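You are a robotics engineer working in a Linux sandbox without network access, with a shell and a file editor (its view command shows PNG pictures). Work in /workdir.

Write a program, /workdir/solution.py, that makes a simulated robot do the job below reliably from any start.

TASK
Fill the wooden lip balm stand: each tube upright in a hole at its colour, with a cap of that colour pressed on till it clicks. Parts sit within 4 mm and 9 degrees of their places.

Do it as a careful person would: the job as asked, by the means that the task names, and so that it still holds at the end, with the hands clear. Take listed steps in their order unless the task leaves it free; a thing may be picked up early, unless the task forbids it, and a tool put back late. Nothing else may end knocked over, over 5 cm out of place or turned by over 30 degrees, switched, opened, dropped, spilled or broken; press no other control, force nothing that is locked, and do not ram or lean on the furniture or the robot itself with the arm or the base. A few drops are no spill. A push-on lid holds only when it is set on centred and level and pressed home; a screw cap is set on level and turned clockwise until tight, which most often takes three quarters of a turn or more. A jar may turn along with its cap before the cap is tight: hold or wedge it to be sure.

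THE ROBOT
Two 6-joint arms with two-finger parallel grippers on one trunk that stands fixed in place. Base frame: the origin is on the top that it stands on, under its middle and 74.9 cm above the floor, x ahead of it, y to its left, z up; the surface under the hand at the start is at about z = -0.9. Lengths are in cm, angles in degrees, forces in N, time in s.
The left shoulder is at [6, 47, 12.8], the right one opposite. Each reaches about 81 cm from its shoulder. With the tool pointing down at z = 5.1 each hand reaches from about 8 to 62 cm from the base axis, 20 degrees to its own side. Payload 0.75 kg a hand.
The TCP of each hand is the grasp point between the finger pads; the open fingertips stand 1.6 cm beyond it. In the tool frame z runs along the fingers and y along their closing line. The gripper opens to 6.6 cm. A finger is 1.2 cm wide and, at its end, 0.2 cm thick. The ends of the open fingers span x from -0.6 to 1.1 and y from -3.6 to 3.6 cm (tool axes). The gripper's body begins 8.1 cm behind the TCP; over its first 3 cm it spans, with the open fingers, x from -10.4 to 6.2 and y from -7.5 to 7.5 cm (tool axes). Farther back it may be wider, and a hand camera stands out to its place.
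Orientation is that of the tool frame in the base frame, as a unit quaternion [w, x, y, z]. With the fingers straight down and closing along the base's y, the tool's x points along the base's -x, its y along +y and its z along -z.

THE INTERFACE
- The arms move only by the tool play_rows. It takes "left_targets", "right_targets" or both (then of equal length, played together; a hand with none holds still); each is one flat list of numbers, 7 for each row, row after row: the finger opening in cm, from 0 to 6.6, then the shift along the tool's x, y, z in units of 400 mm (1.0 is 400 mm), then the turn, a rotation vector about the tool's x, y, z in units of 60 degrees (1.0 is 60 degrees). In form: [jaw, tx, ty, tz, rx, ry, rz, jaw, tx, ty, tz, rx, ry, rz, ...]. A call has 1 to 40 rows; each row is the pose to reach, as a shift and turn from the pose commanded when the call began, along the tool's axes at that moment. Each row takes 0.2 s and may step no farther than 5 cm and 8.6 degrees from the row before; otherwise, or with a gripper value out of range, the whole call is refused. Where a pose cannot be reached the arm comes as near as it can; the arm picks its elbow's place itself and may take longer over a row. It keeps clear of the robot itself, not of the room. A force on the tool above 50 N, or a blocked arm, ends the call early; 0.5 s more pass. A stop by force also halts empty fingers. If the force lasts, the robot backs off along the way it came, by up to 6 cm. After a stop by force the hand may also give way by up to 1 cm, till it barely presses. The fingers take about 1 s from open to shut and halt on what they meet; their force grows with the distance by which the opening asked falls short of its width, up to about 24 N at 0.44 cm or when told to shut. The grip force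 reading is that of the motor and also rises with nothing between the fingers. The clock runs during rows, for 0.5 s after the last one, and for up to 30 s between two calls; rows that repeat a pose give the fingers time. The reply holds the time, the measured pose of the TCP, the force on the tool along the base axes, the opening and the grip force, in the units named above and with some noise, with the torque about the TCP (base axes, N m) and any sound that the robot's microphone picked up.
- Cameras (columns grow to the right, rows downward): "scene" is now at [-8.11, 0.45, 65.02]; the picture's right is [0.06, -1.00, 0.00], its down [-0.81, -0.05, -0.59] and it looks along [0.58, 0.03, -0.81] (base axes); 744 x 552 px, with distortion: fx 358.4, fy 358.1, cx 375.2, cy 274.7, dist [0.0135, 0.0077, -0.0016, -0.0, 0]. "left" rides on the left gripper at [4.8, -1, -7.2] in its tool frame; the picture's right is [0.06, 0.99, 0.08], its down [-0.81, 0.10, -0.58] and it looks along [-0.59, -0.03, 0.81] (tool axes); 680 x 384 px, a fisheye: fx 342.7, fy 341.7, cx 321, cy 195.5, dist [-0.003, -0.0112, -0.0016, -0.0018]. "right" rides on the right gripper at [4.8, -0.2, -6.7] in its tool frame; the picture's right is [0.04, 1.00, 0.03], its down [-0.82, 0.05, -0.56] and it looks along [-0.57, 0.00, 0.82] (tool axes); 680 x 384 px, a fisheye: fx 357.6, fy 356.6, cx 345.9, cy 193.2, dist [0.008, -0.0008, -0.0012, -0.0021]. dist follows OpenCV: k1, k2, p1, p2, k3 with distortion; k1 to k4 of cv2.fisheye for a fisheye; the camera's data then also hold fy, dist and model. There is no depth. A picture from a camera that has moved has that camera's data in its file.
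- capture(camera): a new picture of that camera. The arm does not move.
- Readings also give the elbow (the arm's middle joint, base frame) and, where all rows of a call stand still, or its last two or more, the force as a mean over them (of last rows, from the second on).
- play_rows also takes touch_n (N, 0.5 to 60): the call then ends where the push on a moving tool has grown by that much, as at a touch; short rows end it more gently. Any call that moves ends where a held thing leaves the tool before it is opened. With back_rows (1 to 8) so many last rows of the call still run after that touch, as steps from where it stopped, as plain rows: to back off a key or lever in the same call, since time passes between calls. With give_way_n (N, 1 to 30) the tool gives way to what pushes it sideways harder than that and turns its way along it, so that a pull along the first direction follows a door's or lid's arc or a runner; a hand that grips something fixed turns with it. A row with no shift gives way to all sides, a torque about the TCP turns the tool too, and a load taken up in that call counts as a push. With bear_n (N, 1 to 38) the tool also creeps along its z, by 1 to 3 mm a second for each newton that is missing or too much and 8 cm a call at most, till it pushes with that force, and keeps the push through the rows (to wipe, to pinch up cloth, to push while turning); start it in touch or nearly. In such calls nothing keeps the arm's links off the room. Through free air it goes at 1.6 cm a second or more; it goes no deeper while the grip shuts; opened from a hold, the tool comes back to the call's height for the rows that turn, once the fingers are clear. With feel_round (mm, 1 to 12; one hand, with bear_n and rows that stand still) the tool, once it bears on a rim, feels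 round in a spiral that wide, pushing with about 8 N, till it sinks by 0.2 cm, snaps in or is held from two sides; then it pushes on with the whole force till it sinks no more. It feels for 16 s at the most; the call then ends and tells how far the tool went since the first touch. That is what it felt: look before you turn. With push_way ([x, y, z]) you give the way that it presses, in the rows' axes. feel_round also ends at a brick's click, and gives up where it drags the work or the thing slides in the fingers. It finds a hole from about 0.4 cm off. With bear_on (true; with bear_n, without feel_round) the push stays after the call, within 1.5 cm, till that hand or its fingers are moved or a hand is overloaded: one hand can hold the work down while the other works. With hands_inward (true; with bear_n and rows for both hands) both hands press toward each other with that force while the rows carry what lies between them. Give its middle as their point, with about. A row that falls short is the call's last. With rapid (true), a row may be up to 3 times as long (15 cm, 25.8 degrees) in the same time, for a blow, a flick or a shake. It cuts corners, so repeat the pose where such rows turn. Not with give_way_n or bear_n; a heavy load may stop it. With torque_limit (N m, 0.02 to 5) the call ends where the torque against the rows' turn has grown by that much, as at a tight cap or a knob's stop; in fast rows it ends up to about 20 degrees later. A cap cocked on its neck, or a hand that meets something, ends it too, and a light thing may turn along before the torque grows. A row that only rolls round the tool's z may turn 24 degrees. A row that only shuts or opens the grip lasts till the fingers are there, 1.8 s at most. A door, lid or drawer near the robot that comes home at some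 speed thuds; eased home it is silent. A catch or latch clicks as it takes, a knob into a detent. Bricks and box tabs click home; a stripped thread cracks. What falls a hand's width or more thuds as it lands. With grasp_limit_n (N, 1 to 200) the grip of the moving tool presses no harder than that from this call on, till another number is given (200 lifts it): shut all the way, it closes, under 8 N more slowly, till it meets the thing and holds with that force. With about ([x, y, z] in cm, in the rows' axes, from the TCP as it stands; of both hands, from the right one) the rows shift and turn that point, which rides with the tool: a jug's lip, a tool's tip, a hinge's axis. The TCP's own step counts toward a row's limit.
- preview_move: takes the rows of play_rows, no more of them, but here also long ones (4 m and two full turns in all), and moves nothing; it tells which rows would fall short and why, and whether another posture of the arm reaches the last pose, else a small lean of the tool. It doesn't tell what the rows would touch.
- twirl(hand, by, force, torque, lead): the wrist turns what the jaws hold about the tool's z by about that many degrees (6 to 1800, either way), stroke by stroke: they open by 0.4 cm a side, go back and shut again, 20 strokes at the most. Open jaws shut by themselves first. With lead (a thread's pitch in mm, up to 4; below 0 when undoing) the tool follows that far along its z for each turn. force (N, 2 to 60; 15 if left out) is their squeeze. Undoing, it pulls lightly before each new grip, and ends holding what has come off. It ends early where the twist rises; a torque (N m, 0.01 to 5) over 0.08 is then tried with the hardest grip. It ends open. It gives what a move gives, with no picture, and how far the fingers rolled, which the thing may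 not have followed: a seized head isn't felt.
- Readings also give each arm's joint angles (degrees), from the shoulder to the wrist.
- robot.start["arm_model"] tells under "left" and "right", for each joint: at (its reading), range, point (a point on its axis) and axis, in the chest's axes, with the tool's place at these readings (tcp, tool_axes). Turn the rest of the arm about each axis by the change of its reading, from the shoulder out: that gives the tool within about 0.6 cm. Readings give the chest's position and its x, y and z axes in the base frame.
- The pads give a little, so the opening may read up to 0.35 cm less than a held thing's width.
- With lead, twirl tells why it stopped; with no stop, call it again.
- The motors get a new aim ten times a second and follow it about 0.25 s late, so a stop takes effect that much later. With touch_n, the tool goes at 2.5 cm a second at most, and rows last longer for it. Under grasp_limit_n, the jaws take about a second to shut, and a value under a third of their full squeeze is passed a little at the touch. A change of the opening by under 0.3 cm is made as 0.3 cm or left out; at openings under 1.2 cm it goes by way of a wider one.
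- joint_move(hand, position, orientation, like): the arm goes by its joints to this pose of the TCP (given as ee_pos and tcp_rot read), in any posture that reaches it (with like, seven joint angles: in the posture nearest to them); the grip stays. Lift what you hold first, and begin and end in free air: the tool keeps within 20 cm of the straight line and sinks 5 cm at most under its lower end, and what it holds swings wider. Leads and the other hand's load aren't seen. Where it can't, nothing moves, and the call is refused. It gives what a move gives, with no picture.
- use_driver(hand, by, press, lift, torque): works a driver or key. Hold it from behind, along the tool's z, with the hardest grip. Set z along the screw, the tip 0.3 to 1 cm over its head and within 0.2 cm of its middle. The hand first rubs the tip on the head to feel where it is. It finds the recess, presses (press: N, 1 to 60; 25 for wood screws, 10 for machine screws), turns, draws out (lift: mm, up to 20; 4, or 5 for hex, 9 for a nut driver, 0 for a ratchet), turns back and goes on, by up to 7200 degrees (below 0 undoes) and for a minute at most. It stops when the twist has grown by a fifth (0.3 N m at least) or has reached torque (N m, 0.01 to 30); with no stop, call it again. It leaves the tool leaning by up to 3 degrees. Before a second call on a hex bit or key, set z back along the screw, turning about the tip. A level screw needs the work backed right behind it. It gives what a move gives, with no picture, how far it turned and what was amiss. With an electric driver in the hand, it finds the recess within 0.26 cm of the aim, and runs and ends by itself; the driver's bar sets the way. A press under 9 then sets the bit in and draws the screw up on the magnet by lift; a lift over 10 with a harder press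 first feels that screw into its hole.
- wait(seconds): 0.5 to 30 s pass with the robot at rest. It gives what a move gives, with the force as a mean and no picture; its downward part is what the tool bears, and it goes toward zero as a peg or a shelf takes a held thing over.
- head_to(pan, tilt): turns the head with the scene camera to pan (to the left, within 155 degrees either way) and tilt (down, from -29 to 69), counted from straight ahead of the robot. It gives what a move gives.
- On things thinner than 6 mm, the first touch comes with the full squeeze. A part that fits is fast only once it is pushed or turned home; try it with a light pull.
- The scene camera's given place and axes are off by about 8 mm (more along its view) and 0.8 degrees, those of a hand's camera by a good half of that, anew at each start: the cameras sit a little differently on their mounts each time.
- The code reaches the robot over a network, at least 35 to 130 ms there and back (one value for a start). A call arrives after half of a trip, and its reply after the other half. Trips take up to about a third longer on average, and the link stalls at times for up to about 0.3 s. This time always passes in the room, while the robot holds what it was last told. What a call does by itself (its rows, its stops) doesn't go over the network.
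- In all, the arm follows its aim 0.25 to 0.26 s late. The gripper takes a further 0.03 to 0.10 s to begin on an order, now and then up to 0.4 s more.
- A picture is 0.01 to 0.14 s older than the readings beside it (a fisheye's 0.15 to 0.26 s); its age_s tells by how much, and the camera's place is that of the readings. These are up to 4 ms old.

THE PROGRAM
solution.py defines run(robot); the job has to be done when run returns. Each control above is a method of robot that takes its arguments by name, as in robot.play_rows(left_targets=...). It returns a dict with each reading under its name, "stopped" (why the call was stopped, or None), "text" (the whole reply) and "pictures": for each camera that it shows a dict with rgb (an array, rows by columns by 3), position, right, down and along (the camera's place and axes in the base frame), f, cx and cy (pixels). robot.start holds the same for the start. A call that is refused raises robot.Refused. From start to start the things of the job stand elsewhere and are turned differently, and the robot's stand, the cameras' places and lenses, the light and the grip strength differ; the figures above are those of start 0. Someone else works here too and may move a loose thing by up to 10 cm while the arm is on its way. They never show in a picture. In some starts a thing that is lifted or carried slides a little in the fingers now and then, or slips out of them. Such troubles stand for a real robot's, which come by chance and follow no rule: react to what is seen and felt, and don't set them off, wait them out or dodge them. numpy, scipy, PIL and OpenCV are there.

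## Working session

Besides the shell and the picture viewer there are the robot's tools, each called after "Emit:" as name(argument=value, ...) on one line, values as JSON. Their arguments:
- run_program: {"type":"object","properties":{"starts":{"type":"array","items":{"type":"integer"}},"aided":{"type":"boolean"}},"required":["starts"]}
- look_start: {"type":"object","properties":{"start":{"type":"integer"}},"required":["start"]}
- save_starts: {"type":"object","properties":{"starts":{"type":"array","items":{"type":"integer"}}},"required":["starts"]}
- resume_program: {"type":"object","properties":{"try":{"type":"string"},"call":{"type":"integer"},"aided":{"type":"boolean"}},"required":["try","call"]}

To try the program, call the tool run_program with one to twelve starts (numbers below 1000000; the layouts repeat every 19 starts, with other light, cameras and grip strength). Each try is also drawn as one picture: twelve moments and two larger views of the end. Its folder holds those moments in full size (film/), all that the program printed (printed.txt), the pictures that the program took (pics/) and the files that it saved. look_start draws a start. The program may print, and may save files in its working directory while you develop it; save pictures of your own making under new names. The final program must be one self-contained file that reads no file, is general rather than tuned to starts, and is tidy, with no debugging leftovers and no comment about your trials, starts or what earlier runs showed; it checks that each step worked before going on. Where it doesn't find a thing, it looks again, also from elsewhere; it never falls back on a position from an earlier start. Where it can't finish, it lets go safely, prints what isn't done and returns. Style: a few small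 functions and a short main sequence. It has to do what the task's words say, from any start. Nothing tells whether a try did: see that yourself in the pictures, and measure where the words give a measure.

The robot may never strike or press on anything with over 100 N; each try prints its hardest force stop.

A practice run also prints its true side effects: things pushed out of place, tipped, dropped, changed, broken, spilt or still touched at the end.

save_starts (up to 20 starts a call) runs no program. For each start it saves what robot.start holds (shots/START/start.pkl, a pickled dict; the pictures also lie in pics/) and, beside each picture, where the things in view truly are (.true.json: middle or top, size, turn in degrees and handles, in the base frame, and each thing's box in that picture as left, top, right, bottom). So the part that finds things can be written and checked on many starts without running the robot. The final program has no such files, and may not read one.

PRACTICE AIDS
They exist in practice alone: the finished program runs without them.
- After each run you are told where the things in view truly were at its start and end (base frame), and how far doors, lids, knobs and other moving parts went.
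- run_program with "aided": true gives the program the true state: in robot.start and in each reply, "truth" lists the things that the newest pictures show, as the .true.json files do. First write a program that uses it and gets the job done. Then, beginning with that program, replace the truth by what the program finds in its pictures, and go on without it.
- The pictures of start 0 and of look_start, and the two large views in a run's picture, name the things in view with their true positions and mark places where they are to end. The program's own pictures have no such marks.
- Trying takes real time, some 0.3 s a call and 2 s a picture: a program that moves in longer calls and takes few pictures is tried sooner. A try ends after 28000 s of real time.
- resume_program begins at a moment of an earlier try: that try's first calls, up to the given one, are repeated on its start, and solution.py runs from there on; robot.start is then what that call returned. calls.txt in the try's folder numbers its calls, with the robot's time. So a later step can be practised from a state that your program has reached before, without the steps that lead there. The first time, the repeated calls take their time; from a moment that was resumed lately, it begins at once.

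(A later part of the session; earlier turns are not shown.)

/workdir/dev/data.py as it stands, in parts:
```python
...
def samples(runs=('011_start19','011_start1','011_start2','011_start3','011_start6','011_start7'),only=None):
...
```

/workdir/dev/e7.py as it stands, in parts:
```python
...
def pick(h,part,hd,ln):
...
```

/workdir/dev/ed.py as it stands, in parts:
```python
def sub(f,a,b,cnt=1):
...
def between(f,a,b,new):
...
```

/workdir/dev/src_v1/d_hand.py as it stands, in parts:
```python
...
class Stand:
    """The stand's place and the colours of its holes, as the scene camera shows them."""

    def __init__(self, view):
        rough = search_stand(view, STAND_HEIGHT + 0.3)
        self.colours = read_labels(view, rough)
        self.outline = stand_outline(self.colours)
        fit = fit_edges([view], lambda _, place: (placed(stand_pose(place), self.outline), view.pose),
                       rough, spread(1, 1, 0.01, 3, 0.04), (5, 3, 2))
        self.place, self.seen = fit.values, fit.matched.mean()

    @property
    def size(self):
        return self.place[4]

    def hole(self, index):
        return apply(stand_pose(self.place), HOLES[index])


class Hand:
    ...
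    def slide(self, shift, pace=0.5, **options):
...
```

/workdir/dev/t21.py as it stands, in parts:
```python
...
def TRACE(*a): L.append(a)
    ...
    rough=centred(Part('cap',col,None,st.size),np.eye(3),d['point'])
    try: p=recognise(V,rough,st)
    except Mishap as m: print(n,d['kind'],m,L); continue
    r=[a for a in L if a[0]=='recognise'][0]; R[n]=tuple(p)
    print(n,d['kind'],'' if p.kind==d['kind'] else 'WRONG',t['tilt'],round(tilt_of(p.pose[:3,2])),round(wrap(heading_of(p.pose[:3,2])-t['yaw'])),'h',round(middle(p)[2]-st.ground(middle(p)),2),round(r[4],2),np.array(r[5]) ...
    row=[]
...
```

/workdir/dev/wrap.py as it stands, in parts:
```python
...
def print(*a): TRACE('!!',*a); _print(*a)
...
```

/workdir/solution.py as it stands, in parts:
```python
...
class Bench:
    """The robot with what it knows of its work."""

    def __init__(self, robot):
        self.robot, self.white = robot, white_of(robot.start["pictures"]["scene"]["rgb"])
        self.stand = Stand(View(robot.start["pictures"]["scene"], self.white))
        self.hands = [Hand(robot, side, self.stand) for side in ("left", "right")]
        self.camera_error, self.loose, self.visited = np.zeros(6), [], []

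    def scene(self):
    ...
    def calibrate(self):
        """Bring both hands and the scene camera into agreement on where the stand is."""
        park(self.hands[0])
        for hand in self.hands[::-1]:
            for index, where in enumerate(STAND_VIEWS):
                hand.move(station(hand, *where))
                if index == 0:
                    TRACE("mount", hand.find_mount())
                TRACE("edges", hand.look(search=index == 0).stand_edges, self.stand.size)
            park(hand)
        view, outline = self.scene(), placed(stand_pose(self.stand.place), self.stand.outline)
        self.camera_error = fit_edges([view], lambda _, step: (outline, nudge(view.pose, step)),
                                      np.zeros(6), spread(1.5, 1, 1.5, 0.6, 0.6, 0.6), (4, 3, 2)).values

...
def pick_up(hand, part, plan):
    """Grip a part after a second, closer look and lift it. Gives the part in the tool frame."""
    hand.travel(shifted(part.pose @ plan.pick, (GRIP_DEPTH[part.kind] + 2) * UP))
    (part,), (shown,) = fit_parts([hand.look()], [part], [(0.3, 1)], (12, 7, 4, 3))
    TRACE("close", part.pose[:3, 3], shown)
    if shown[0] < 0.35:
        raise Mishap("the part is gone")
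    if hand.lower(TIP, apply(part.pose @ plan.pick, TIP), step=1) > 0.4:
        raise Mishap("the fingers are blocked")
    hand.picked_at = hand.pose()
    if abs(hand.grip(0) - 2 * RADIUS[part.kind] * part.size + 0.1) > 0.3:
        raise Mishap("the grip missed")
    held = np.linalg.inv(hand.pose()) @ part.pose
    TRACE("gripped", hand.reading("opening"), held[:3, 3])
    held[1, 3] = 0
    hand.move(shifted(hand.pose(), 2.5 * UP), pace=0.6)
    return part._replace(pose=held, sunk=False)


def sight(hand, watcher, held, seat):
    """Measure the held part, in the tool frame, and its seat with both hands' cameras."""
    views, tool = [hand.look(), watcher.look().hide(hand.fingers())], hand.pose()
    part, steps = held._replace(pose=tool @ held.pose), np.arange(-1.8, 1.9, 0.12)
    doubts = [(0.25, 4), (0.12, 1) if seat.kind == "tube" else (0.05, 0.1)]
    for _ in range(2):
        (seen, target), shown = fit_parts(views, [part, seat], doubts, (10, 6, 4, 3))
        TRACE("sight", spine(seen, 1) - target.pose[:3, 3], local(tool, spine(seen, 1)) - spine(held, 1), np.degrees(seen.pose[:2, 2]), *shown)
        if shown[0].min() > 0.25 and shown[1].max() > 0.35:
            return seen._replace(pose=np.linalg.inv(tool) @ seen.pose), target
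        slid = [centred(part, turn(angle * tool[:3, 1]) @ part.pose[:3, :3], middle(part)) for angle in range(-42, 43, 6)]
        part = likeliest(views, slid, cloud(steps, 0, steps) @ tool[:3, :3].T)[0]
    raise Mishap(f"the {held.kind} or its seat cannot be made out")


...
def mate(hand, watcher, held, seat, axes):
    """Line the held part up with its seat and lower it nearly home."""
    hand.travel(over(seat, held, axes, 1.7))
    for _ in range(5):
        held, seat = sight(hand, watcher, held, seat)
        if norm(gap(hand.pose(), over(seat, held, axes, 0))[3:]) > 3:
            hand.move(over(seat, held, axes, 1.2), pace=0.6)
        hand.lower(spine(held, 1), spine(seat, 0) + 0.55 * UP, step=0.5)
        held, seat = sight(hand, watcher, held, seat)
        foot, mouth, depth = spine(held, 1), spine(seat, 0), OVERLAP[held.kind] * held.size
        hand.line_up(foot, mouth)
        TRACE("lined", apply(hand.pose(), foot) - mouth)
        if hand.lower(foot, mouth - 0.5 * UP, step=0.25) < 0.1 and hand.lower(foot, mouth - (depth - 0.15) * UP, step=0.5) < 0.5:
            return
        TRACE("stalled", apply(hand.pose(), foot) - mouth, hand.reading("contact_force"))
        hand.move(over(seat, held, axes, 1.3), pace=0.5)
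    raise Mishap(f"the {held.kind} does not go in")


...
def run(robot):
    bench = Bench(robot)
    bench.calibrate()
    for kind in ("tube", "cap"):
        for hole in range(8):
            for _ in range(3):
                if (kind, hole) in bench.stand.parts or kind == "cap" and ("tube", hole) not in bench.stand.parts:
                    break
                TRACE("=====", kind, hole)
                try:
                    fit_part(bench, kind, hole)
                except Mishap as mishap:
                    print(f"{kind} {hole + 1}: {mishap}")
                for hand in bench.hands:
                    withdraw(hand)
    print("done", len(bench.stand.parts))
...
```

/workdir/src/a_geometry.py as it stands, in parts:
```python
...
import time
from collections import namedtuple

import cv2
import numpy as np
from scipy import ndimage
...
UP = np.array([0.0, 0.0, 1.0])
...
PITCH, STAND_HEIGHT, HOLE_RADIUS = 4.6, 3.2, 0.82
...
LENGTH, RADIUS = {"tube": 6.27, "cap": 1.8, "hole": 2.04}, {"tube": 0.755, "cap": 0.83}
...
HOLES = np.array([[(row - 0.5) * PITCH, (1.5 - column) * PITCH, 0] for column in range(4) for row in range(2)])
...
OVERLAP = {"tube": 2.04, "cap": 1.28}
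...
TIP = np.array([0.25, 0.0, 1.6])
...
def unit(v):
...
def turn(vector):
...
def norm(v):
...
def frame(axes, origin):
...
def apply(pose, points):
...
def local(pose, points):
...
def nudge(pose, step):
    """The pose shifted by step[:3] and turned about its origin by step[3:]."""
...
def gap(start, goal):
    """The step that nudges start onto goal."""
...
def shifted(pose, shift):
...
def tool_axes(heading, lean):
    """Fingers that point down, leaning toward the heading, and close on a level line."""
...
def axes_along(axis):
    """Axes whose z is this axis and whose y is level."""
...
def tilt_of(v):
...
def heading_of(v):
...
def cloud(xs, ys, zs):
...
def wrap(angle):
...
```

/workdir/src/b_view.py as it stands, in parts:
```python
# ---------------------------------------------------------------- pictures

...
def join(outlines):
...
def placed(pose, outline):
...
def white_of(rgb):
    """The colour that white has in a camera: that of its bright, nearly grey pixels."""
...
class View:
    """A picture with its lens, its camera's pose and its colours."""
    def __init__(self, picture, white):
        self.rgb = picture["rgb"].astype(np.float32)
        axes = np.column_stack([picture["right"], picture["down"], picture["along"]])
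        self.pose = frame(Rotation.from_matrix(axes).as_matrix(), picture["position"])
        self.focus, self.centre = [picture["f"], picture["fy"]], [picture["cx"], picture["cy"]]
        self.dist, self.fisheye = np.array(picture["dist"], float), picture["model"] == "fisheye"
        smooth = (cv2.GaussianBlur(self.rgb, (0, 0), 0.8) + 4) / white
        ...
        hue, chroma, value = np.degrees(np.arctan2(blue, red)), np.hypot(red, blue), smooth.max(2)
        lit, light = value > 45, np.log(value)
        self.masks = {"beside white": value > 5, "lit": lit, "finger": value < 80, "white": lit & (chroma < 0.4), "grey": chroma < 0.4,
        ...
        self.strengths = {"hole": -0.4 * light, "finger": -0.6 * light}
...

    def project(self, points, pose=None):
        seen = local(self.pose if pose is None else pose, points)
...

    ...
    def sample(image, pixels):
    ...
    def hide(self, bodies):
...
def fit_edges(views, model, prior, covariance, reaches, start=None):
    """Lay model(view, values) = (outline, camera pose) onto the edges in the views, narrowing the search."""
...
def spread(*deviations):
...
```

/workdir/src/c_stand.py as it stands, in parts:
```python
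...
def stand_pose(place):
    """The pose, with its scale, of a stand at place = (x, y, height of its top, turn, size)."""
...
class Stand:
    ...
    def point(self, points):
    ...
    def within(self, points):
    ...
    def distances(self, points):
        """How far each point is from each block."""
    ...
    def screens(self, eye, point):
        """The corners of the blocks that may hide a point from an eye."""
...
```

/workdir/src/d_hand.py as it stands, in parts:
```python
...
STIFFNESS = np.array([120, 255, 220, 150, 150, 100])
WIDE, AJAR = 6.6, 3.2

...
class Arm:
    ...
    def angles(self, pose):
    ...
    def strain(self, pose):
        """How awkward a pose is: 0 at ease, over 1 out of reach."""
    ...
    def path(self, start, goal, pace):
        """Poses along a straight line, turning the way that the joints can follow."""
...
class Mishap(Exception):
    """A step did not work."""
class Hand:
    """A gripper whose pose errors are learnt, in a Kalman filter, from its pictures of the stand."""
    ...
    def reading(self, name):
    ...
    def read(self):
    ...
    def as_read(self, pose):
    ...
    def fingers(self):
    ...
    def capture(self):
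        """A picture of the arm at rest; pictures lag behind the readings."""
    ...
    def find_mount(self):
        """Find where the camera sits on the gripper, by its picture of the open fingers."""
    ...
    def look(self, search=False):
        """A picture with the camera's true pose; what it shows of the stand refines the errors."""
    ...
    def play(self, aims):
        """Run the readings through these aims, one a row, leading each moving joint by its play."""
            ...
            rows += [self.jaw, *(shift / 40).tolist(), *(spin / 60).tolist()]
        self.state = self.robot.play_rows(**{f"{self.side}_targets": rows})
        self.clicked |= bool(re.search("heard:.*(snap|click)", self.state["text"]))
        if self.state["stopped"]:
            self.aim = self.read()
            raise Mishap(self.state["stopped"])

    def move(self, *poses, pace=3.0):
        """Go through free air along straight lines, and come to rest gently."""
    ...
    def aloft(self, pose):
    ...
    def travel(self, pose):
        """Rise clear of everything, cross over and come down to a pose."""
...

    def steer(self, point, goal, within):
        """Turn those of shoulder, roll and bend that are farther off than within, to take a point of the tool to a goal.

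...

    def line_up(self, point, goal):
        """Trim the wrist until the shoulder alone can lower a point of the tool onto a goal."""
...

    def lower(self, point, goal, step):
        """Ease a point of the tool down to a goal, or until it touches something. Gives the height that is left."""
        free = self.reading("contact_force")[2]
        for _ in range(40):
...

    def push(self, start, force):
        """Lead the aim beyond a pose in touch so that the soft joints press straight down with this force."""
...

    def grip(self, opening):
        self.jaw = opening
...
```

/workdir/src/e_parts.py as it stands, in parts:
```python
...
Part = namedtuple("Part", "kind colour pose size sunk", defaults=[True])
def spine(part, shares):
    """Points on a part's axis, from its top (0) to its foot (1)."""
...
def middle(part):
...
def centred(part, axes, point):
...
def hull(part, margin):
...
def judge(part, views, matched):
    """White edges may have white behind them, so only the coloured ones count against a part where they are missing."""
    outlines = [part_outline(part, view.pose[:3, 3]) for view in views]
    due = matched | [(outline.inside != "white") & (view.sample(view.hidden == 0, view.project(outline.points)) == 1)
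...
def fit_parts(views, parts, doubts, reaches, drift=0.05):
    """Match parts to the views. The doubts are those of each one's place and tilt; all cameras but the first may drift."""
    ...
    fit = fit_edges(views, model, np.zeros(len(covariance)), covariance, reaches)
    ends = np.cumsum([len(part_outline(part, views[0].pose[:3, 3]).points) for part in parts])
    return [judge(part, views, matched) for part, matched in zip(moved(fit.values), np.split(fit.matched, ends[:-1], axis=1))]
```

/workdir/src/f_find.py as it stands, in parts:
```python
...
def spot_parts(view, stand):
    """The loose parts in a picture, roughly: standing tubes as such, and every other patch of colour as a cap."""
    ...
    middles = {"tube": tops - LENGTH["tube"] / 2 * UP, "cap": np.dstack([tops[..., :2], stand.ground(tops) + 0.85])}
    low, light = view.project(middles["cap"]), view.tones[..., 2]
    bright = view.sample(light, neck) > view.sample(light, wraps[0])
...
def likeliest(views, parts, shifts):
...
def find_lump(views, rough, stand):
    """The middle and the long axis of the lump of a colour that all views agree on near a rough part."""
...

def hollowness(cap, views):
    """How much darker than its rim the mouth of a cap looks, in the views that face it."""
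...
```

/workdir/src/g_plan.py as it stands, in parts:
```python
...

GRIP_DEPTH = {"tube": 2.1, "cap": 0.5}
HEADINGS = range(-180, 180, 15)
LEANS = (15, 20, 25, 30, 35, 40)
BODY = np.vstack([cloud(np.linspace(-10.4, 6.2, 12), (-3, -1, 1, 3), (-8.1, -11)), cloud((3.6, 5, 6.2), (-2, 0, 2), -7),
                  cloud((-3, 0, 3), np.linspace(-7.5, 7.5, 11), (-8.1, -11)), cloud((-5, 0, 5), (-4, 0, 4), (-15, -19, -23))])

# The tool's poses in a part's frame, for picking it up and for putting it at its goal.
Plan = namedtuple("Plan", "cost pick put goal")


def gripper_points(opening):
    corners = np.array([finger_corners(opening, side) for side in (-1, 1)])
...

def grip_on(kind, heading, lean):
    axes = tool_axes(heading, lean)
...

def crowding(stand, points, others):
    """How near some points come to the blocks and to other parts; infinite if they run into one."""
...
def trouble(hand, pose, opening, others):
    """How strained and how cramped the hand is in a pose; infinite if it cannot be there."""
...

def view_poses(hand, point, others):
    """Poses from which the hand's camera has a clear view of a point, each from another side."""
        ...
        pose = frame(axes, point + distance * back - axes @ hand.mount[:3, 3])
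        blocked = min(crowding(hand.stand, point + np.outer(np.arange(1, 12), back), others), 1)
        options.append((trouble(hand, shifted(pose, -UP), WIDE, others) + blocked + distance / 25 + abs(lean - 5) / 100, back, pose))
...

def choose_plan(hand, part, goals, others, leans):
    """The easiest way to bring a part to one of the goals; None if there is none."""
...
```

```bash
cd /workdir && cat > /tmp/ed4.py <<'EOF'
exec(open('dev/ed.py').read())
f='src/f_find.py'
between(f,'def hollowness','',
'''def mouth_evidence(cap, view):
    """How much a view speaks for a cap's being this way round: its open end is darker inside than at the lip."""
    cap = fit_parts([view], [cap], [(0.15, 2)], (5, 3))[0].part
    eye, steps = unit(view.eye - middle(cap)) @ cap.pose[:3, :3], np.linspace(-0.75, 0.75, 21)
    disc = cloud(steps, steps, 0)
    pixels = view.project(disc @ cap.pose[:3, :3].T + spine(cap, float(eye[2] < 0)))
    light, own = view.sample(view.light, pixels), view.sample(view.masks[cap.colour + " part"], pixels) > 0.9
    lip, inside = light[own & (norm(disc) < 0.72) & (disc @ eye < 0)], light[own & (norm(disc) < 0.5)]
    if abs(eye[2]) < 0.3 or min(len(lip), len(inside)) < 10:
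        return 0
    return (0.3 * np.sign(eye[2]) - eye[2]) * (np.percentile(lip, 92) - np.percentile(inside, 15) - 0.32)


def screened(view, stand, point):
    """The view without what the stand, its parts and the tray hide near a point."""
    nearer = [part for part in stand.parts.values() if norm((middle(part) - view.eye)[:2]) < norm((point - view.eye)[:2]) - 1]
    return view.hide(stand.screens(view.eye, point) + [hull(part, 0.1) for part in nearer])


def recognise(views, rough, stand):
    """The part that close views from several sides show near a rough one, in whatever posture."""
    peak, centre, axis = find_lump(views, rough, stand)
    tube, cap = rough._replace(kind="tube", sunk=False), rough._replace(kind="cap")
    guesses = [rough, centred(tube._replace(sunk=True), np.eye(3), centre)]
    guesses += [centred(tube, axes_along(way), centre + slide * way) for way in (axis, -axis) for slide in (-0.4, 0.35, 1.1)]
    guesses += [centred(cap, axes_along(way), peak) for way in [UP] + [turn(h * UP)[:, 0] for h in range(0, 180, 30)]]
    matches = [fit_parts(views, [guess], [(0.5, 15)], (14, 9, 6, 4, 3), drift=0.12)[0] for guess in guesses]
    part, _, share, _ = max(matches, key=lambda match: match.evidence)
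    TRACE("recognise", part.kind, part.colour, stand.within(middle(part)), round(tilt_of(part.pose[:3, 2])), round(share, 2))
    if share < 0.6:
        raise Mishap("the part cannot be made out")
    way = -1 if part.kind == "cap" and sum(mouth_evidence(part, view) for view in views) < 0 else 1
    return centred(part, axes_along(way * part.pose[:3, 2]), middle(part))


''')
sub(f,'view.tones[..., 2]','view.light')
sub(f,'view.pose[:3, 3]','view.eye',9)
f='src/e_parts.py'
sub(f,'view.pose[:3, 3]','view.eye',9); sub(f,'views[0].pose[:3, 3]','views[0].eye')
f='src/b_view.py'
sub(f,'lit, light = value > 45','lit, self.light = value > 45')
sub(f,'* light','* self.light',9)
sub(f,'''    def project(self''','''    @property
    def eye(self):
        return self.pose[:3, 3]

    def project(self''')
f='src/d_hand.py'
between(f,'    def steer(self','    def line_up','''    def steering(self, pose, point):
        """The steps of the tool, and the moves of a point of it, for a degree of shoulder, roll and bend."""
        slopes = self.arm.slopes(self.as_read(pose))[:, [1, 3, 4]]
        return slopes, slopes[:3].T + np.cross(np.radians(slopes[3:].T), pose[:3, :3] @ point)

    def above(self, pose, height, point=TIP):
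        """The pose from which lowering a point of the tool by this height ends in the given pose."""
        slopes, moves = self.steering(pose, point)
        axes = turn(slopes[3:] @ np.linalg.solve(moves.T, height * UP)) @ pose[:3, :3]
        return frame(axes, apply(pose, point) + height * UP - axes @ point)

    def steer(self, point, goal, within):
        """Turn those of shoulder, roll and bend that are farther off than within, to take a point of the tool to a goal.

        Joints stick and then jump, so the fewer of them move, the straighter the tool goes.
        """
        slopes, moves = self.steering(self.pose(), point)
        turns = np.linalg.solve(moves.T, goal - apply(self.pose(), point))
        turns *= abs(turns) * norm(moves) > within
        if turns.any():
            self.play([nudge(self.aim, slopes @ np.clip(0.85 * turns, -2, 2))])
        return turns.any()

''')
sub(f,'WIDE, AJAR = 6.6, 3.2','WIDE, AJAR, NARROW = 6.6, 3.2, 2.3')
sub(f,'''        self.state = self.robot.play_rows(**{f"{self.side}_targets": rows})
''','''        try:
            self.state = self.robot.play_rows(**{f"{self.side}_targets": rows})
        except self.robot.Refused as refusal:
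            self.aim, self.slack = origin, np.zeros(6)
            raise Mishap(refusal) from None
''')
sub(f,'''    def grip(self, opening):''','''    def relax(self):
        self.push(self.read(), 0)

    def holds(self):
        return self.jaw == 0 and self.reading("opening") > 0.8

    def grip(self, opening):''')

f='src/g_plan.py'
between(f,'GRIP_DEPTH','BODY =','''HEADINGS = range(-180, 180, 15)
# A hold is the fingers' lean against a part's axis, and their distance from its top.
HOLDS = {"tube": np.array([[lean, depth] for lean in range(-175, 180, 10) for depth in (2.1, 3.1, 4.2, 5.2)]),
         "cap": np.array([[lean, 0.9 - 0.42 * np.cos(np.radians(lean))] for lean in range(-180, 180, 5)])}
# At these leans the hand's camera sees the seat, and the fingers can press.
SEAT_LEANS = {"tube": (15, 60), "cap": (15, 40)}
''')
between(f,'# The tool','def gripper_points','''# The tool's pose in a part's frame for picking it up, its pose for putting it down, and where the part then is.
Plan = namedtuple("Plan", "pick put goal")


''')
between(f,'def grip_on','def crowding','''def grip_on(heading, lean, depth):
    axes = tool_axes(heading, lean)
    return frame(axes, -depth * UP - axes @ (TIP - (0.6 if 0 <= lean <= 35 else 0.3) * UP))


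GRIPS = {kind: np.array([[grip_on(heading, *hold) for heading in HEADINGS] for hold in holds]) for kind, holds in HOLDS.items()}


''')
between(f,'def choose_plan','','''def handling(hand, kind, pose, others, wanted=True):
    """The trouble of each wanted grip, by hold and heading, on a part in a pose."""
    tools = pose @ GRIPS[kind]
    steep = (tools[..., 2, 2] < -0.5) & (abs(tools[..., 2, 1]) < 0.55) & np.reshape(wanted, (-1, 1))
    costs = np.full(steep.shape, np.inf)
    costs[steep] = [trouble(hand, tool, NARROW, others) + 3 * tool[2, 1] ** 2 for tool in tools[steep]]
    return costs


def seating(hand, kind, goal, others):
    """The trouble of each grip for setting a part into the stand; the hand had best come from its own side."""
    (leans, depths), (least, most) = HOLDS[kind].T, SEAT_LEANS[kind]
    costs = handling(hand, kind, goal, others, (least <= leans) & (leans <= most) & (depths < 3.5))
    return costs + (((leans - 20) / 60) ** 2 + depths / 2)[:, None] + (wrap(np.add(HEADINGS, 60 * hand.sign)) / 120) ** 2


def rest_spots(hand, others):
    """The two roomiest places on the hand's side of the board."""
    spots = hand.stand.point(cloud((-2, 4, 11, 14), np.multiply((20, 26, 32), hand.sign), -STAND_HEIGHT))
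    room = np.minimum(cdist(spots[:, :2], others[:, :2]).min(1, initial=6), hand.stand.distances(spots)[:, :2].min(1))
    return spots[np.argsort(-room, kind="stable")[:2]]


def choose_plan(hand, part, goal, others, daring):
    """The next move that brings a part toward its goal; None if it cannot be gripped.

    Where one grip won't do, the part rests on the board in between: upright, lying or on its head.
    The more daring, the more the choice among the grips is left to chance.
    """
    picks = handling(hand, part.kind, part.pose, others)
    picks += daring * np.random.random(picks.shape)
    goals, puts = [goal], [seating(hand, part.kind, goal, others[norm(others[:, :2] - goal[:2, 3]) > 1])]
    for ways in ([UP], [turn(heading * UP)[:, 0] for heading in HEADINGS[::2]], [-UP], []):
        totals = np.min(puts, axis=2) + picks.min(1)
        if totals.min() < np.inf:
            best, hold = np.unravel_index(totals.argmin(), totals.shape)
            grips = GRIPS[part.kind][hold]
            return Plan(grips[picks[hold].argmin()], goals[best] @ grips[puts[best][hold].argmin()], goals[best])
        onward = np.min(puts, axis=(0, 2))
        for spot, way in product(rest_spots(hand, others), ways if picks.min() < np.inf else []):
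            half = LENGTH[part.kind] / 2 if way[2] else RADIUS[part.kind]
            goals.append(centred(part, axes_along(way), spot + half * part.size * UP).pose)
            costs = handling(hand, part.kind, goals[-1], others)
            puts.append(costs + (costs.min(1) + onward).min())
    return None


def watch_pose(watcher, work, point, others):
    """A pose from which a hand's camera sees the other hand work at a point, from the side and clear of it."""
    worker = np.vstack([apply(work, gripper_points(AJAR)) + rise * UP for rise in (0, 3, 6, 9)])
    options = []
    for distance, heading in product((12, 14, 16, 19, 23), range(35, 116, 10)):
        axes = tool_axes(-heading * watcher.sign, 45)
        pose = frame(axes, np.r_[point[:2] - distance * unit(axes[:2, 2]), watcher.stand.place[2] + 9.5])
        if watcher.arm.strain(pose) < 1 and cdist(apply(pose, gripper_points(WIDE)), worker).min() > 3.5:
            blocked = blocking(watcher.stand, point, apply(pose, watcher.mount[:3, 3]), others)
            options.append((blocked + distance / 12 + abs(heading - 45) / 200, pose))
    if not options:
        raise Mishap("there is no room to watch")
    return min(options, key=lambda option: option[0])[1]


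''')
sub(f,'''def view_poses''','''def blocking(stand, point, eye, others):
    """How much is in the way from a point to an eye, from 0 to 1."""
    return min(crowding(stand, point + np.outer(np.arange(1.5, 12, 0.5), unit(eye - point)), others), 1)


def view_poses''')
sub(f,'blocked = min(crowding(hand.stand, point + np.outer(np.arange(1, 12), back), others), 1)','blocked = blocking(hand.stand, point, point + back, others)')
sub('src/a_geometry.py','from collections import namedtuple\n','from collections import namedtuple\nfrom contextlib import suppress\nfrom itertools import product\n')
EOF
python3 /tmp/ed4.py
cat > src/h_job.py <<'EOF'
# ---------------------------------------------------------------- fetching a part

def look_around(hand, point, others):
    """Pictures of a point from several sides."""
    hand.jaw, views = WIDE, []
    for pose in view_poses(hand, point, others):
        hand.travel(pose)
        views.append(screened(hand.look(), hand.stand, point))
    if len(views) < 2:
        raise Mishap("the place is out of reach")
    return views


def come_down(hand, pose, height, beyond=0.0):
    """Lower the fingertips from a height to a pose, or farther, until they touch. Gives the height that is left."""
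    hand.travel(hand.above(pose, height))
    hand.line_up(TIP, apply(pose, TIP) + (height - 1) * UP)
    return hand.lower(TIP, apply(pose, TIP) - beyond * UP, step=0.5)


def let_go(hand):
    hand.relax()
    hand.grip(AJAR)
    hand.move(shifted(hand.pose(), 4.5 * UP), pace=1.2)


def pick_up(hand, part, grip, others):
    """Grip a part after a last, close look and lift it. Gives the part in the tool frame."""
    pose = part.pose @ grip
    hand.jaw = AJAR if trouble(hand, pose, AJAR, others) < trouble(hand, pose, NARROW, others) + 0.3 else NARROW
    height = hull(part, 0)[:, 2].max() - apply(pose, TIP)[2] + 1.5
    hand.travel(hand.above(pose, height))
    part, _, share, _ = fit_parts([screened(hand.look(), hand.stand, middle(part))], [part], [(0.3, 1)], (14, 8, 4, 3))[0]
    TRACE("close", hand.jaw, gap(pose, part.pose @ grip), round(share, 2))
    if share < 0.4:
        raise Mishap("the part has moved")
    goal = apply(part.pose @ grip, TIP)
    hand.line_up(TIP, goal + (height - 1.5) * UP)
    if hand.lower(TIP, goal, step=0.7) > 0.35:
        raise Mishap("the fingers are blocked")
    if abs(hand.grip(0) - 2 * RADIUS[part.kind] * part.size + 0.1) > 0.3:
        hand.grip(NARROW)
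        raise Mishap("the grip missed")
    held = part._replace(pose=np.linalg.inv(hand.pose()) @ part.pose, sunk=False)
    TRACE("gripped", hand.reading("opening"), middle(held), held.pose[:3, 2])
    hand.move(shifted(hand.pose(), 2.5 * UP), pace=0.6)
    return centred(held, axes_along(held.pose[:3, 2] * [1, 0, 1]), middle(held) * [1, 0, 1])


def roll_free(hand, part, others):
    """Lay the closed fingertips on a part that is hemmed in, and draw it toward the open."""
    stand, top = hand.stand, middle(part) + RADIUS[part.kind] * part.size * UP

    def room(way):
        points = spine(part, [0.1, 0.5, 0.9]) + 0.5 * way
        return min(stand.distances(points)[:, [0, 1, 4]].min(), cdist(points, others).min(initial=9) - RADIUS["cap"])

    way = max(part.pose[:3, 1], -part.pose[:3, 1], key=room)
    poses = [frame(axes, top - axes @ TIP) for axes in (tool_axes(*pair) for pair in product(HEADINGS, range(-30, 41, 10)))]
    costs = [trouble(hand, pose, 0, others) - abs(pose[:3, 0] @ way) for pose in poses]
    if min(costs) == np.inf:
        raise Mishap(f"the {part.kind} cannot be reached")
    TRACE("roll", way, min(costs))
    hand.jaw = 0
    come_down(hand, poses[np.argmin(costs)], 2, beyond=0.5)
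    hand.play(hand.arm.path(hand.aim, shifted(hand.aim, 2.2 * way + 0.4 * UP), 0.25))


def fetch(hand, rough, kind, goal, others, daring):
    """Get a part into the hand so that it can go to its goal, turning it over on the board if need be."""
    for _ in range(7):
        part = recognise(look_around(hand, middle(rough), others), rough, hand.stand)
        if part.kind != kind:
            raise Mishap(f"that is no {kind}")
        plan = choose_plan(hand, part, goal, others, daring)
        if plan is None:
            roll_free(hand, part, others)
            rough = part
            continue
        TRACE("plan", round(tilt_of(part.pose[:3, 2])), "to", round(tilt_of(plan.goal[:3, 2])), hand.stand.within(plan.goal[:3, 3]), "lean", round(tilt_of(-plan.pick[:3, 2])), hand.arm.angles(part.pose @ plan.pick).round(), hand.arm.angles(plan.put).round())
        held = pick_up(hand, part, plan.pick, others)
        if plan.goal is goal:
            return held, plan.put
        come_down(hand, plan.put, 1.5, beyond=1.5)
        let_go(hand)
        rough = held._replace(pose=plan.goal)
    raise Mishap(f"the {kind} does not come upright")


# ---------------------------------------------------------------- seating a part

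def sight(hand, watcher, held, seat):
    """Measure the held part, in the tool frame, and its seat with both hands' cameras."""
    views = [screened(view, hand.stand, spine(seat, 0) + UP) for view in (hand.look(), watcher.look().hide(hand.fingers()))]
    tool, steps = hand.pose(), np.arange(-1.8, 1.9, 0.12)
    part = held._replace(pose=tool @ held.pose)
    doubts = [(0.25, 4), (0.12, 1) if seat.kind == "tube" else (0.05, 0.1)]
    seen, target = fit_parts(views, [part, seat], doubts, (10, 6, 4, 3))
    if seen.share < 0.7:
        slid = [centred(part, turn(angle * tool[:3, 1]) @ part.pose[:3, :3], middle(part)) for angle in range(-42, 43, 6)]
        for guess in likeliest(views, slid, cloud(steps, 0, steps) @ tool[:3, :3].T)[:3]:
            other = fit_parts(views, [guess, seat], doubts, (10, 6, 4, 3))
            TRACE("other", seen.evidence, other[0].evidence)
            seen, target = other if other[0].evidence > seen.evidence + 12 else (seen, target)
    TRACE("sight", spine(seen.part, 1) - spine(target.part, 0), local(tool, spine(seen.part, 1)) - spine(held, 1), np.degrees(seen.part.pose[:2, 2]), seen.shown, target.shown, round(seen.share, 2), round(target.share, 2))
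    if seen.shown.min() < 0.15 or seen.share < 0.45 or target.shown.max() < 0.3:
        raise Mishap(f"the {held.kind} or its seat cannot be made out")
    return seen.part._replace(pose=np.linalg.inv(tool) @ seen.part.pose), target.part


def over(hand, held, seat, axes, height):
    """The tool's pose, near these axes, from which a part's foot comes down this far and enters its seat upright."""
    foot, axes = spine(held, 1), turn(np.degrees(np.cross(axes @ held.pose[:3, 2], UP))) @ axes
    pose = hand.above(frame(axes, spine(seat, 0) - 0.7 * UP - axes @ foot), height + 0.7, foot)
    if hand.arm.strain(pose) > 1.5 or hand.stand.distances(apply(pose, BODY))[:, 0].min() < 5:
        raise Mishap(f"the {held.kind} has turned too far in the fingers")
    return pose


def mate(hand, watcher, held, seat, axes):
    """Line the held part up with its seat and lower it nearly home."""
    hand.travel(over(hand, held, seat, axes, 1.7))
    for _ in range(5):
        held, seat = sight(hand, watcher, held, seat)
        start = over(hand, held, seat, axes, 1.3)
        if norm(gap(hand.pose(), start)[3:]) > 3 or norm(gap(hand.pose(), start)[:2]) > 0.7:
            hand.move(start, pace=0.6)
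        hand.lower(spine(held, 1), spine(seat, 0) + 0.55 * UP, step=0.5)
        held, seat = sight(hand, watcher, held, seat)
        foot, mouth, depth = spine(held, 1), spine(seat, 0), OVERLAP[held.kind] * held.size
        hand.line_up(foot, mouth)
        TRACE("lined", apply(hand.pose(), foot) - mouth)
        entered = hand.lower(foot, mouth - 0.5 * UP, step=0.25) < 0.1
        if entered and hand.lower(foot, mouth - (depth - 0.15) * UP, step=0.5) < depth - 0.8 or hand.clicked:
            return
        TRACE("stalled", apply(hand.pose(), foot) - mouth, hand.reading("contact_force"))
        hand.move(over(hand, held, seat, axes, 1.3), pace=0.5)
    raise Mishap(f"the {held.kind} does not go in")


def press(hand, most):
    """Press down harder and harder until the cap clicks or the fingers slide."""
    start = hand.read()
    with suppress(Mishap):
        for force in range(6, most + 1, 4):
            if hand.clicked or start[2, 3] - hand.read()[2, 3] > 0.7:
                break
            hand.push(start, force)
            TRACE("press", force, hand.reading("contact_force"), gap(start, hand.read())[:3], hand.clicked)


def press_top(hand, cap, others):
    """Press a cap home with the closed fingertips on its top."""
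    corner = TIP + [0.35, 0, 0]
    poses = [frame(axes, spine(cap, 0) - axes @ corner) for axes in (tool_axes(*pair) for pair in product(HEADINGS, (5, 15, 25)))]
    hand.jaw = 0
    if come_down(hand, min(poses, key=lambda pose: trouble(hand, shifted(pose, UP), 0, others) + pose[2, 2]), 1.5, beyond=0.8) < 0.2:
        raise Mishap("the fingertips missed the cap")
    press(hand, 42)
    hand.relax()


def seated(views, part):
    """The part as the views show it in its place; None if it isn't there."""
    seen = fit_parts(views, [part], [(0.15, 2)], (8, 5, 3))[0]
    step = gap(part.pose, seen.part.pose)
    TRACE("seated", step, seen.shown, round(seen.share, 2))
    return seen.part if seen.share > 0.6 and norm(step[:3]) < 0.45 and norm(step[3:5]) < 8 else None


# ---------------------------------------------------------------- the job

# Where the left hand looks from: its place from the stand's middle, its heading and its lean.
STAND_VIEWS = (([-8, 5, 17], 0, 0), ([-6, 6, 9], -45, 20), ([1, 10, 9], -85, 25), ([-2, 22, 13], -80, 15))
SEARCH_VIEWS = (([9, 13, 12], -100, 10), ([-7, 10, 12], -80, 0), ([0, 28, 19], 0, 0), ([-4, 22, 19], -170, -5))
PARKED = ([-5, 27, 20], -45, 10)


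def station(hand, place, heading, lean):
    return frame(tool_axes(heading * hand.sign, lean), hand.stand.place[:3] + np.multiply(place, [1, hand.sign, 1]))


def park(hand):
    hand.travel(station(hand, *PARKED))


class Bench:
    """The robot with what it knows of its work."""

    def __init__(self, robot):
        self.robot, self.white = robot, white_of(robot.start["pictures"]["scene"]["rgb"])
        self.stand = Stand(View(robot.start["pictures"]["scene"], self.white))
        self.hands = [Hand(robot, side, self.stand) for side in ("left", "right")]
        self.camera_error, self.loose, self.visited, self.unsure = np.zeros(6), [], [], set()

    def scene(self):
        view = View(self.robot.capture(camera="scene")["pictures"]["scene"], self.white)
        view.pose = nudge(view.pose, self.camera_error)
        return view

    def calibrate(self):
        """Bring both hands and the scene camera into agreement on where the stand is."""
        park(self.hands[0])
        for hand in self.hands[::-1]:
            for index, where in enumerate(STAND_VIEWS):
                hand.move(station(hand, *where))
                if index == 0:
                    TRACE("mount", hand.find_mount())
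                TRACE("edges", hand.look(search=index == 0).stand_edges, self.stand.size)
            park(hand)
        view, outline = self.scene(), placed(stand_pose(self.stand.place), self.stand.outline)
        self.camera_error = fit_edges([view], lambda _, step: (outline, nudge(view.pose, step)),
                                      np.zeros(6), spread(1.5, 1, 1.5, 0.6, 0.6, 0.6), (4, 3, 2)).values

    def sightings(self):
        """The loose parts that the scene camera sees, then those that each hand sees from one place after another."""
        self.loose = spot_parts(self.scene(), self.stand)
        TRACE("loose", "".join(p.colour[0].upper() if p.kind == "tube" else p.colour[0] for p in self.loose))
        yield self.loose
        for where, hand in product(SEARCH_VIEWS, self.hands):
            hand.jaw = WIDE
            hand.travel(station(hand, *where))
            view = hand.look()
            park(hand)
            yield spot_parts(view, self.stand)

    def visits(self, part):
        return sum(norm(middle(part) - point) < 2 and colour == part.colour for colour, point in self.visited)

    def find(self, kind, colour):
        """The loose part that is most likely of this kind and colour. What has fallen onto the stand is taken first."""
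        def rank(part):
            x, y, _ = self.stand.within(middle(part))
            astray = kind == "tube" and part.kind == "cap" and any(norm(middle(part) - point) < 1 for point in self.cap_places)
            return self.visits(part) + 0.3 * (part.kind != kind) + 2 * astray - 0.6 * (abs(x) < 6 and abs(y) < 11) + abs(y) / 100

        parts = []
        for seen in self.sightings():
            parts = sorted(parts + [part for part in seen if part.colour == colour], key=rank)
            if parts and rank(parts[0]) < 1.4:
                break
        if not parts:
            raise Mishap(f"no loose {colour} {kind} is in sight")
        self.visited.append((colour, middle(parts[0])))
        return parts[0]

    def others(self, spared):
        """Points along the axes of all parts but one."""
        loose = [part for part in self.loose if part.colour != spared.colour or norm(middle(part) - middle(spared)) > 3.5]
        return np.reshape([spine(part, np.linspace(0.08, 0.9, 7) if part.kind == "tube" else np.full(7, 0.35))
                           for part in loose + list(self.stand.parts.values())], (-1, 3))

    def nearest(self, part):
        """The two hands, first the one on a part's side."""
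        return self.hands[::1 if self.stand.within(middle(part))[1] > 0 else -1]


def places(stand, kind, hole):
    """The seat of a hole's tube or cap, and that part as it is to sit there."""
    seat = stand.parts["tube", hole] if kind == "cap" else Part("hole", "", frame(np.eye(3), stand.point(HOLES[hole])), stand.size)
    top = spine(seat, 0) + (LENGTH[kind] - OVERLAP[kind]) * stand.size * UP
    return seat, Part(kind, stand.colours[hole], frame(np.eye(3), top), stand.size)


def bring(bench, kind, hole):
    """Fetch a tube or a cap and set it in its place. Gives the part as it is then seen there, or None."""
    seat, goal = places(bench.stand, kind, hole)
    rough = bench.find(kind, goal.colour)
    (hand, watcher), others = bench.nearest(rough), bench.others(rough)
    held, put = fetch(hand, rough, kind, goal.pose, others, daring=min(bench.visits(rough) - 1, 2))
    hand.clicked = False
    hand.move(hand.aloft(hand.pose()))
    watcher.travel(watch_pose(watcher, put, spine(seat, 0), others))
    bench.unsure.add((kind, hole))
    mate(hand, watcher, held, seat, put[:3, :3])
    if kind == "cap":
        press(hand, 34)
    let_go(hand)
    views = [screened(view, bench.stand, spine(goal, 0)) for view in (watcher.look(), hand.look())]
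    return seated(views, goal) if kind == "tube" or hand.clicked else None


def inspect(bench, kind, hole):
    """See whether a part has got to its place after all, and press a cap home. Gives the part, or None."""
    _, goal = places(bench.stand, kind, hole)
    hand, others = bench.nearest(goal)[0], bench.others(goal)
    part = seated(look_around(hand, spine(goal, 0.2), others), goal)
    if part and kind == "cap":
        hand.clicked = False
        press_top(hand, part, others)
    bench.unsure.discard((kind, hole))
    return part


def withdraw(bench, hand):
    """Set down what the hand still holds, and park it."""
    if hand.holds():
        others = bench.others(Part("cap", "", hand.pose(), 1))
        spot = rest_spots(hand, others)[0] + 3.5 * UP
        poses = [frame(axes, spot - axes @ TIP) for axes in turn(np.outer(HEADINGS, UP)) @ hand.pose()[:3, :3]]
        come_down(hand, min(poses, key=lambda pose: trouble(hand, pose, AJAR, others)), 3, beyond=3.3)
        let_go(hand)
    park(hand)


def fit_part(bench, kind, hole):
    """One attempt to get a tube or a cap into its place."""
    TRACE("=====", kind, hole)
    try:
        part = (inspect if (kind, hole) in bench.unsure else bring)(bench, kind, hole)
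        if part:
            bench.stand.parts[kind, hole] = part
    except Mishap as mishap:
        print(f"{kind} {hole + 1}: {mishap}")
    for hand in sorted(bench.hands, key=Hand.holds):
        for _ in range(3):
            with suppress(Mishap):
                withdraw(bench, hand)
                break


def run(robot):
    bench = Bench(robot)
    bench.calibrate()
    done = bench.stand.parts
    bench.cap_places = [middle(part) for part in next(bench.sightings()) if part.kind == "cap"]
    for kind, _, hole, _ in product(("tube", "cap"), range(3), range(8), range(5)):
        if (kind, hole) not in done and (kind == "tube" or ("tube", hole) in done):
            fit_part(bench, kind, hole)
    missing = [f"{kind} {hole + 1}" for kind, hole in product(("tube", "cap"), range(8)) if (kind, hole) not in done]
    print("Not done: " + ", ".join(missing) if missing else "All eight tubes are in the stand and capped.")
EOF
sed -i 's/p=recognise(V,rough,st)/p=recognise([screened(v,st,d["point"]) for v in V],rough,st)/; s/round(r\[4\],2),np.array(r\[5\])/r[5]/' dev/t21.py; python3 dev/t21.py | grep cap | paste - - -
```

```text
3 cap  0 0 28 h 0.85 0.95 [] 2.3	4 cap  180 178 -157 h 0.88 0.83 [] 2.3	7 cap  90 89 -91 h 0.83 0.94 [] 2.2
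8 cap  0 1 173 h 0.84 0.97 [] 2.2	10 cap  90 89 -90 h 0.84 0.84 [] 2.3	11 cap  0 0 -24 h 0.91 0.92 [] 2.2
16 cap  90 90 -90 h 0.81 0.94 [] 2.3	17 cap  90 90 92 h 0.83 0.95 [] 2.2	19 cap  90 89 91 h 0.83 0.95 [] 2.2
20 cap  180 178 -1 h 0.86 0.95 [] 2.2	22 cap  90 89 -90 h 0.82 0.86 [] 2.2	23 cap  90 89 91 h 0.82 0.92 [] 2.2
24 cap  180 179 -132 h 0.93 0.92 [] 2.2	33 cap  61 61 -92 h 0.49 0.88 [] 2.4	34 cap  90 89 -89 h 0.84 0.95 [] 2.4
35 cap  90 88 90 h 0.79 0.95 [] 2.3	36 cap  90 89 -90 h 0.83 0.97 [] 2.3	38 cap  180 179 -113 h 0.98 0.9 [] 2.3
44 cap  88 85 -83 h 0.87 0.92 [] 2.3	46 cap  90 91 91 h 0.74 0.94 [] 2.3	47 cap  90 89 91 h 0.8 0.95 [] 2.3
48 cap  90 92 -91 h 0.9 0.91 [] 2.4	51 cap  0 1 -91 h 0.88 0.94 [] 2.3	52 cap  90 89 -90 h 0.76 0.97 [] 2.3
```

```bash
cd /workdir && cat > dev/t24.py <<'EOF'
exec(open('/workdir/dev/data.py').read())
R=pickle.load(open('/workdir/dev/recog.pkl','rb'))
def chain(b,p,rough):
    st=b.stand; hand=b.nearest(p)[0]; others=b.others(rough); out=[]
    hole=[h for h in range(8) if ('tube',h) not in st.parts][np.random.randint(5)]
    goal=frame(np.eye(3),st.point(HOLES[hole]+(4.23 if p.kind=='tube' else 4.75)*UP))
    for _ in range(6):
        t0=time.time(); plan=choose_plan(hand,p,goal,others,0)
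        if plan is None: out.append('NONE'); break
        pk=p.pose@plan.pick; tl=lambda T: round(np.degrees(np.arcsin(-T[2,0])))
        out.append(f"[{tl(pk)} r{round(np.degrees(np.arcsin(pk[2,1])))} c{trouble(hand,pk,NARROW,others):.1f} > {tl(plan.put)} {'seat' if plan.goal is goal else round(tilt_of(plan.goal[:3,2]))} {time.time()-t0:.1f}s]")
        if plan.goal is goal: break
        p=p._replace(pose=plan.goal)
    return ' '.join(out)
if __name__=='__main__':
  for n,d,st,V in samples(only=[int(a) for a in sys.argv[1:]]):
    b=Bench(d['r']); b.stand=st; b.loose=d['loose']
    for h in b.hands: h.stand=st
    p=Part(*R[n]); print(n,p.kind,st.within(middle(p)).round(1),round(tilt_of(p.pose[:3,2])),round(heading_of(p.pose[:3,2])-st.place[3]),chain(b,p,p))
EOF
python3 dev/t24.py
```

```text
0 tube [-4.5 12.2 -2.5] 91 -164 [-34 r15 c1.4 > 55 seat 0.4s]
1 tube [-3.7 25.5  1.6] 0 153 [25 r0 c0.0 > 25 seat 0.8s]
2 tube [ 8.4 20.8 -2.5] 90 34 [-35 r0 c0.3 > 55 seat 0.4s]
3 cap [ -6.5 -18.9  -2.4] 0 -131 [30 r0 c0.2 > 30 seat 0.4s]
4 cap [ -4.8 -11.2  -2.3] 178 -35 [49 r-1 c0.6 > -40 90 3.7s] [-35 r0 c0.2 > 55 0 0.8s] [30 r0 c0.1 > 30 seat 0.3s]
5 tube [-5.5 13.5 -2.5] 91 -158 [-46 r0 c0.6 > 45 seat 0.4s]
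6 tube [ 0.9 11.8 -2.5] 91 -158 [-14 r0 c1.1 > -15 90 8.4s] [-35 r0 c0.3 > 55 seat 0.4s]
7 cap [  6.  -28.7  -2.4] 89 -11 [-34 r0 c0.8 > 55 0 0.9s] [20 r0 c0.1 > 20 seat 0.4s]
8 cap [ -0.8 -28.3  -2.4] 1 -146 [30 r-1 c0.3 > 30 seat 0.4s]
9 tube [-0.2 21.5 -0.7] 90 -106 [-35 r0 c0.7 > 55 seat 0.4s]
10 cap [ -5.  -16.6  -2.4] 89 -146 [-33 r15 c1.1 > 55 0 0.8s] [20 r0 c0.1 > 20 seat 0.4s]
11 cap [ 0.5 -7.4  0.9] 0 -56 [20 r0 c0.1 > 20 seat 0.4s]
12 tube [-1.3 33.  -0.8] 89 0 [-44 r0 c0.4 > 45 seat 0.4s]
13 tube [ 4.9 12.  -2.5] 90 19 [-34 r-15 c1.8 > 55 seat 0.3s]
14 tube [-0.2 22.3 -0.8] 90 -109 [-15 r15 c0.8 > -15 90 7.1s] [-35 r0 c0.3 > 55 seat 0.4s]
15 tube [ 8.7 21.2 -2.4] 90 0 [-33 r-15 c1.2 > 55 0 1.6s] [25 r0 c0.0 > 25 seat 0.7s]
16 cap [  7.9 -33.2  -2.4] 90 170 [45 r0 c0.5 > -45 0 0.9s] [25 r0 c0.2 > 25 seat 0.4s]
17 cap [-3.4  5.8  0.8] 90 131 NONE
18 tube [ 2.3 18.1 -0.8] 91 -91 [-36 r0 c0.9 > 55 0 1.7s] [25 r0 c0.0 > 25 seat 0.7s]
19 cap [  2.4 -12.3  -2.4] 89 107 [11 r0 c0.2 > 10 90 3.8s] [-45 r0 c0.3 > 45 0 0.9s] [25 r0 c0.2 > 25 seat 0.4s]
20 cap [-13.6 -17.2  -3.2] 178 124 [-43 r-1 c0.1 > 45 90 4.4s] [-40 r0 c0.2 > 50 0 1.0s] [15 r0 c0.1 > 15 seat 0.5s]
21 tube [-4.4 13.1 -1.7] 111 -110 [-6 r0 c0.2 > 15 90 7.4s] [-45 r0 c0.3 > 45 seat 0.4s]
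22 cap [-12.1 -16.7  -3.3] 89 125 [-39 r0 c0.9 > 50 0 0.9s] [15 r0 c0.1 > 15 seat 0.4s]
23 cap [  6.3 -10.9  -2.4] 89 -154 [-16 r0 c0.8 > -15 90 4.0s] [45 r0 c0.4 > -45 0 0.9s] [15 r0 c0.2 > 15 seat 0.4s]
24 cap [ -1.2 -15.6  -2.3] 179 -45 [49 r0 c0.3 > -40 90 4.1s] [-45 r0 c0.3 > 45 0 0.9s] [15 r0 c0.1 > 15 seat 0.4s]
25 tube [-4.6 18.2 -0.9] 91 -116 [-44 r15 c0.4 > 45 seat 0.4s]
26 tube [-3.6 12.  -2.5] 90 -150 [-5 r0 c0.8 > -5 90 7.1s] [-34 r15 c1.4 > 55 seat 0.4s]
27 tube [-1.6 12.7 -2.5] 91 -178 [-46 r0 c1.5 > 45 seat 0.4s]
28 tube [1.  0.2 0.8] 90 16 [-5 r15 c0.7 > -5 90 7.6s] [-45 r0 c0.3 > 45 seat 0.3s]
29 tube [-0.7  8.5  3.2] 0 168 [25 r0 c0.0 > 25 seat 0.7s]
30 tube [ 4.5 11.2 -2.5] 90 -34 [-5 r-15 c1.4 > -5 90 7.7s] [-35 r0 c0.3 > 55 seat 0.4s]
31 tube [-1.3 20.  -0.8] 91 15 [-36 r0 c0.6 > 55 0 1.9s] [15 r0 c0.0 > 15 seat 0.9s]
32 tube [-3.7 13.8 -2.5] 91 -173 NONE
33 cap [-2.2  2.3  0.5] 61 180 [-46 r0 c0.6 > 15 seat 0.2s]
34 cap [ -3.9 -19.3  -2.4] 89 173 [-49 r0 c0.8 > 40 seat 0.2s]
35 cap [ -3.9 -12.8  -2.4] 88 138 [-27 r0 c0.3 > -25 90 4.1s] [-45 r0 c0.3 > 45 0 0.9s] [35 r0 c0.2 > 35 seat 0.4s]
36 cap [ -2.6 -23.5  -2.4] 89 -15 [-39 r0 c0.3 > 50 0 0.9s] [20 r0 c0.1 > 20 seat 0.4s]
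37 tube [-2.8  4.5  0.7] 91 -142 NONE
38 cap [  3.  -17.6  -2.2] 179 25 [50 r-1 c0.3 > -40 90 4.1s] [-45 r0 c0.3 > 45 0 0.9s] [25 r0 c0.1 > 25 seat 0.4s]
40 tube [ 3.7 14.6 -2.5] 90 0 NONE
41 tube [ 3.1 14.2 -2.5] 90 -3 NONE
42 tube [ 1.9 31.6  1.7] 1 -168 [15 r1 c0.0 > 15 seat 0.8s]
43 tube [-3.4 14.3 -2.5] 91 -179 NONE
44 cap [-1.2 -7.7  0.8] 85 -48 [-45 r0 c0.2 > 40 seat 0.2s]
45 tube [0.3 6.6 3.2] 0 150 [25 r0 c0.1 > 25 seat 0.8s]
46 cap [ -1.3 -21.9  -2.5] 91 -1 [-36 r0 c1.0 > 55 0 0.9s] [15 r0 c0.1 > 15 seat 0.4s]
47 cap [ -0.7 -13.1  -2.4] 89 -178 [-49 r0 c1.3 > 40 seat 0.2s]
48 cap [17.   1.1 -2.3] 92 135 [42 r0 c0.9 > -50 0 0.8s] [20 r0 c0.1 > 20 seat 0.4s]
49 tube [0.1 1.7 0.8] 91 -117 [-6 r15 c0.5 > -5 90 7.6s] [-35 r0 c0.3 > 55 seat 0.4s]
50 tube [-0.4  6.7  0.7] 91 -114 [-14 r0 c0.3 > -15 90 7.8s] [-35 r0 c0.3 > 55 seat 0.4s]
51 cap [ -3.4 -11.   -2.4] 1 -112 NONE
52 cap [ -1.3 -16.3  -2.5] 89 146 [-39 r0 c0.5 > 50 0 0.9s] [15 r0 c0.1 > 15 seat 0.4s]
53 tube [-1.4  2.6  0.8] 91 -124 [-4 r0 c0.5 > -5 90 7.9s] [-35 r0 c0.3 > 55 seat 0.4s]
54 tube [10.6 -2.9 -2.5] 90 167 [34 r15 c1.3 > -55 0 1.9s] [15 r0 c0.1 > 15 seat 0.9s]
55 tube [-5.1 14.4 -2.5] 91 174 NONE
56 tube [ 0.2 23.4 -0.8] 91 126 [6 r0 c0.2 > 5 90 7.7s] [-45 r0 c0.3 > 45 seat 0.4s]
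57 tube [-1.2 30.1 -0.8] 91 -166 [-46 r0 c0.3 > 45 seat 0.4s]
```

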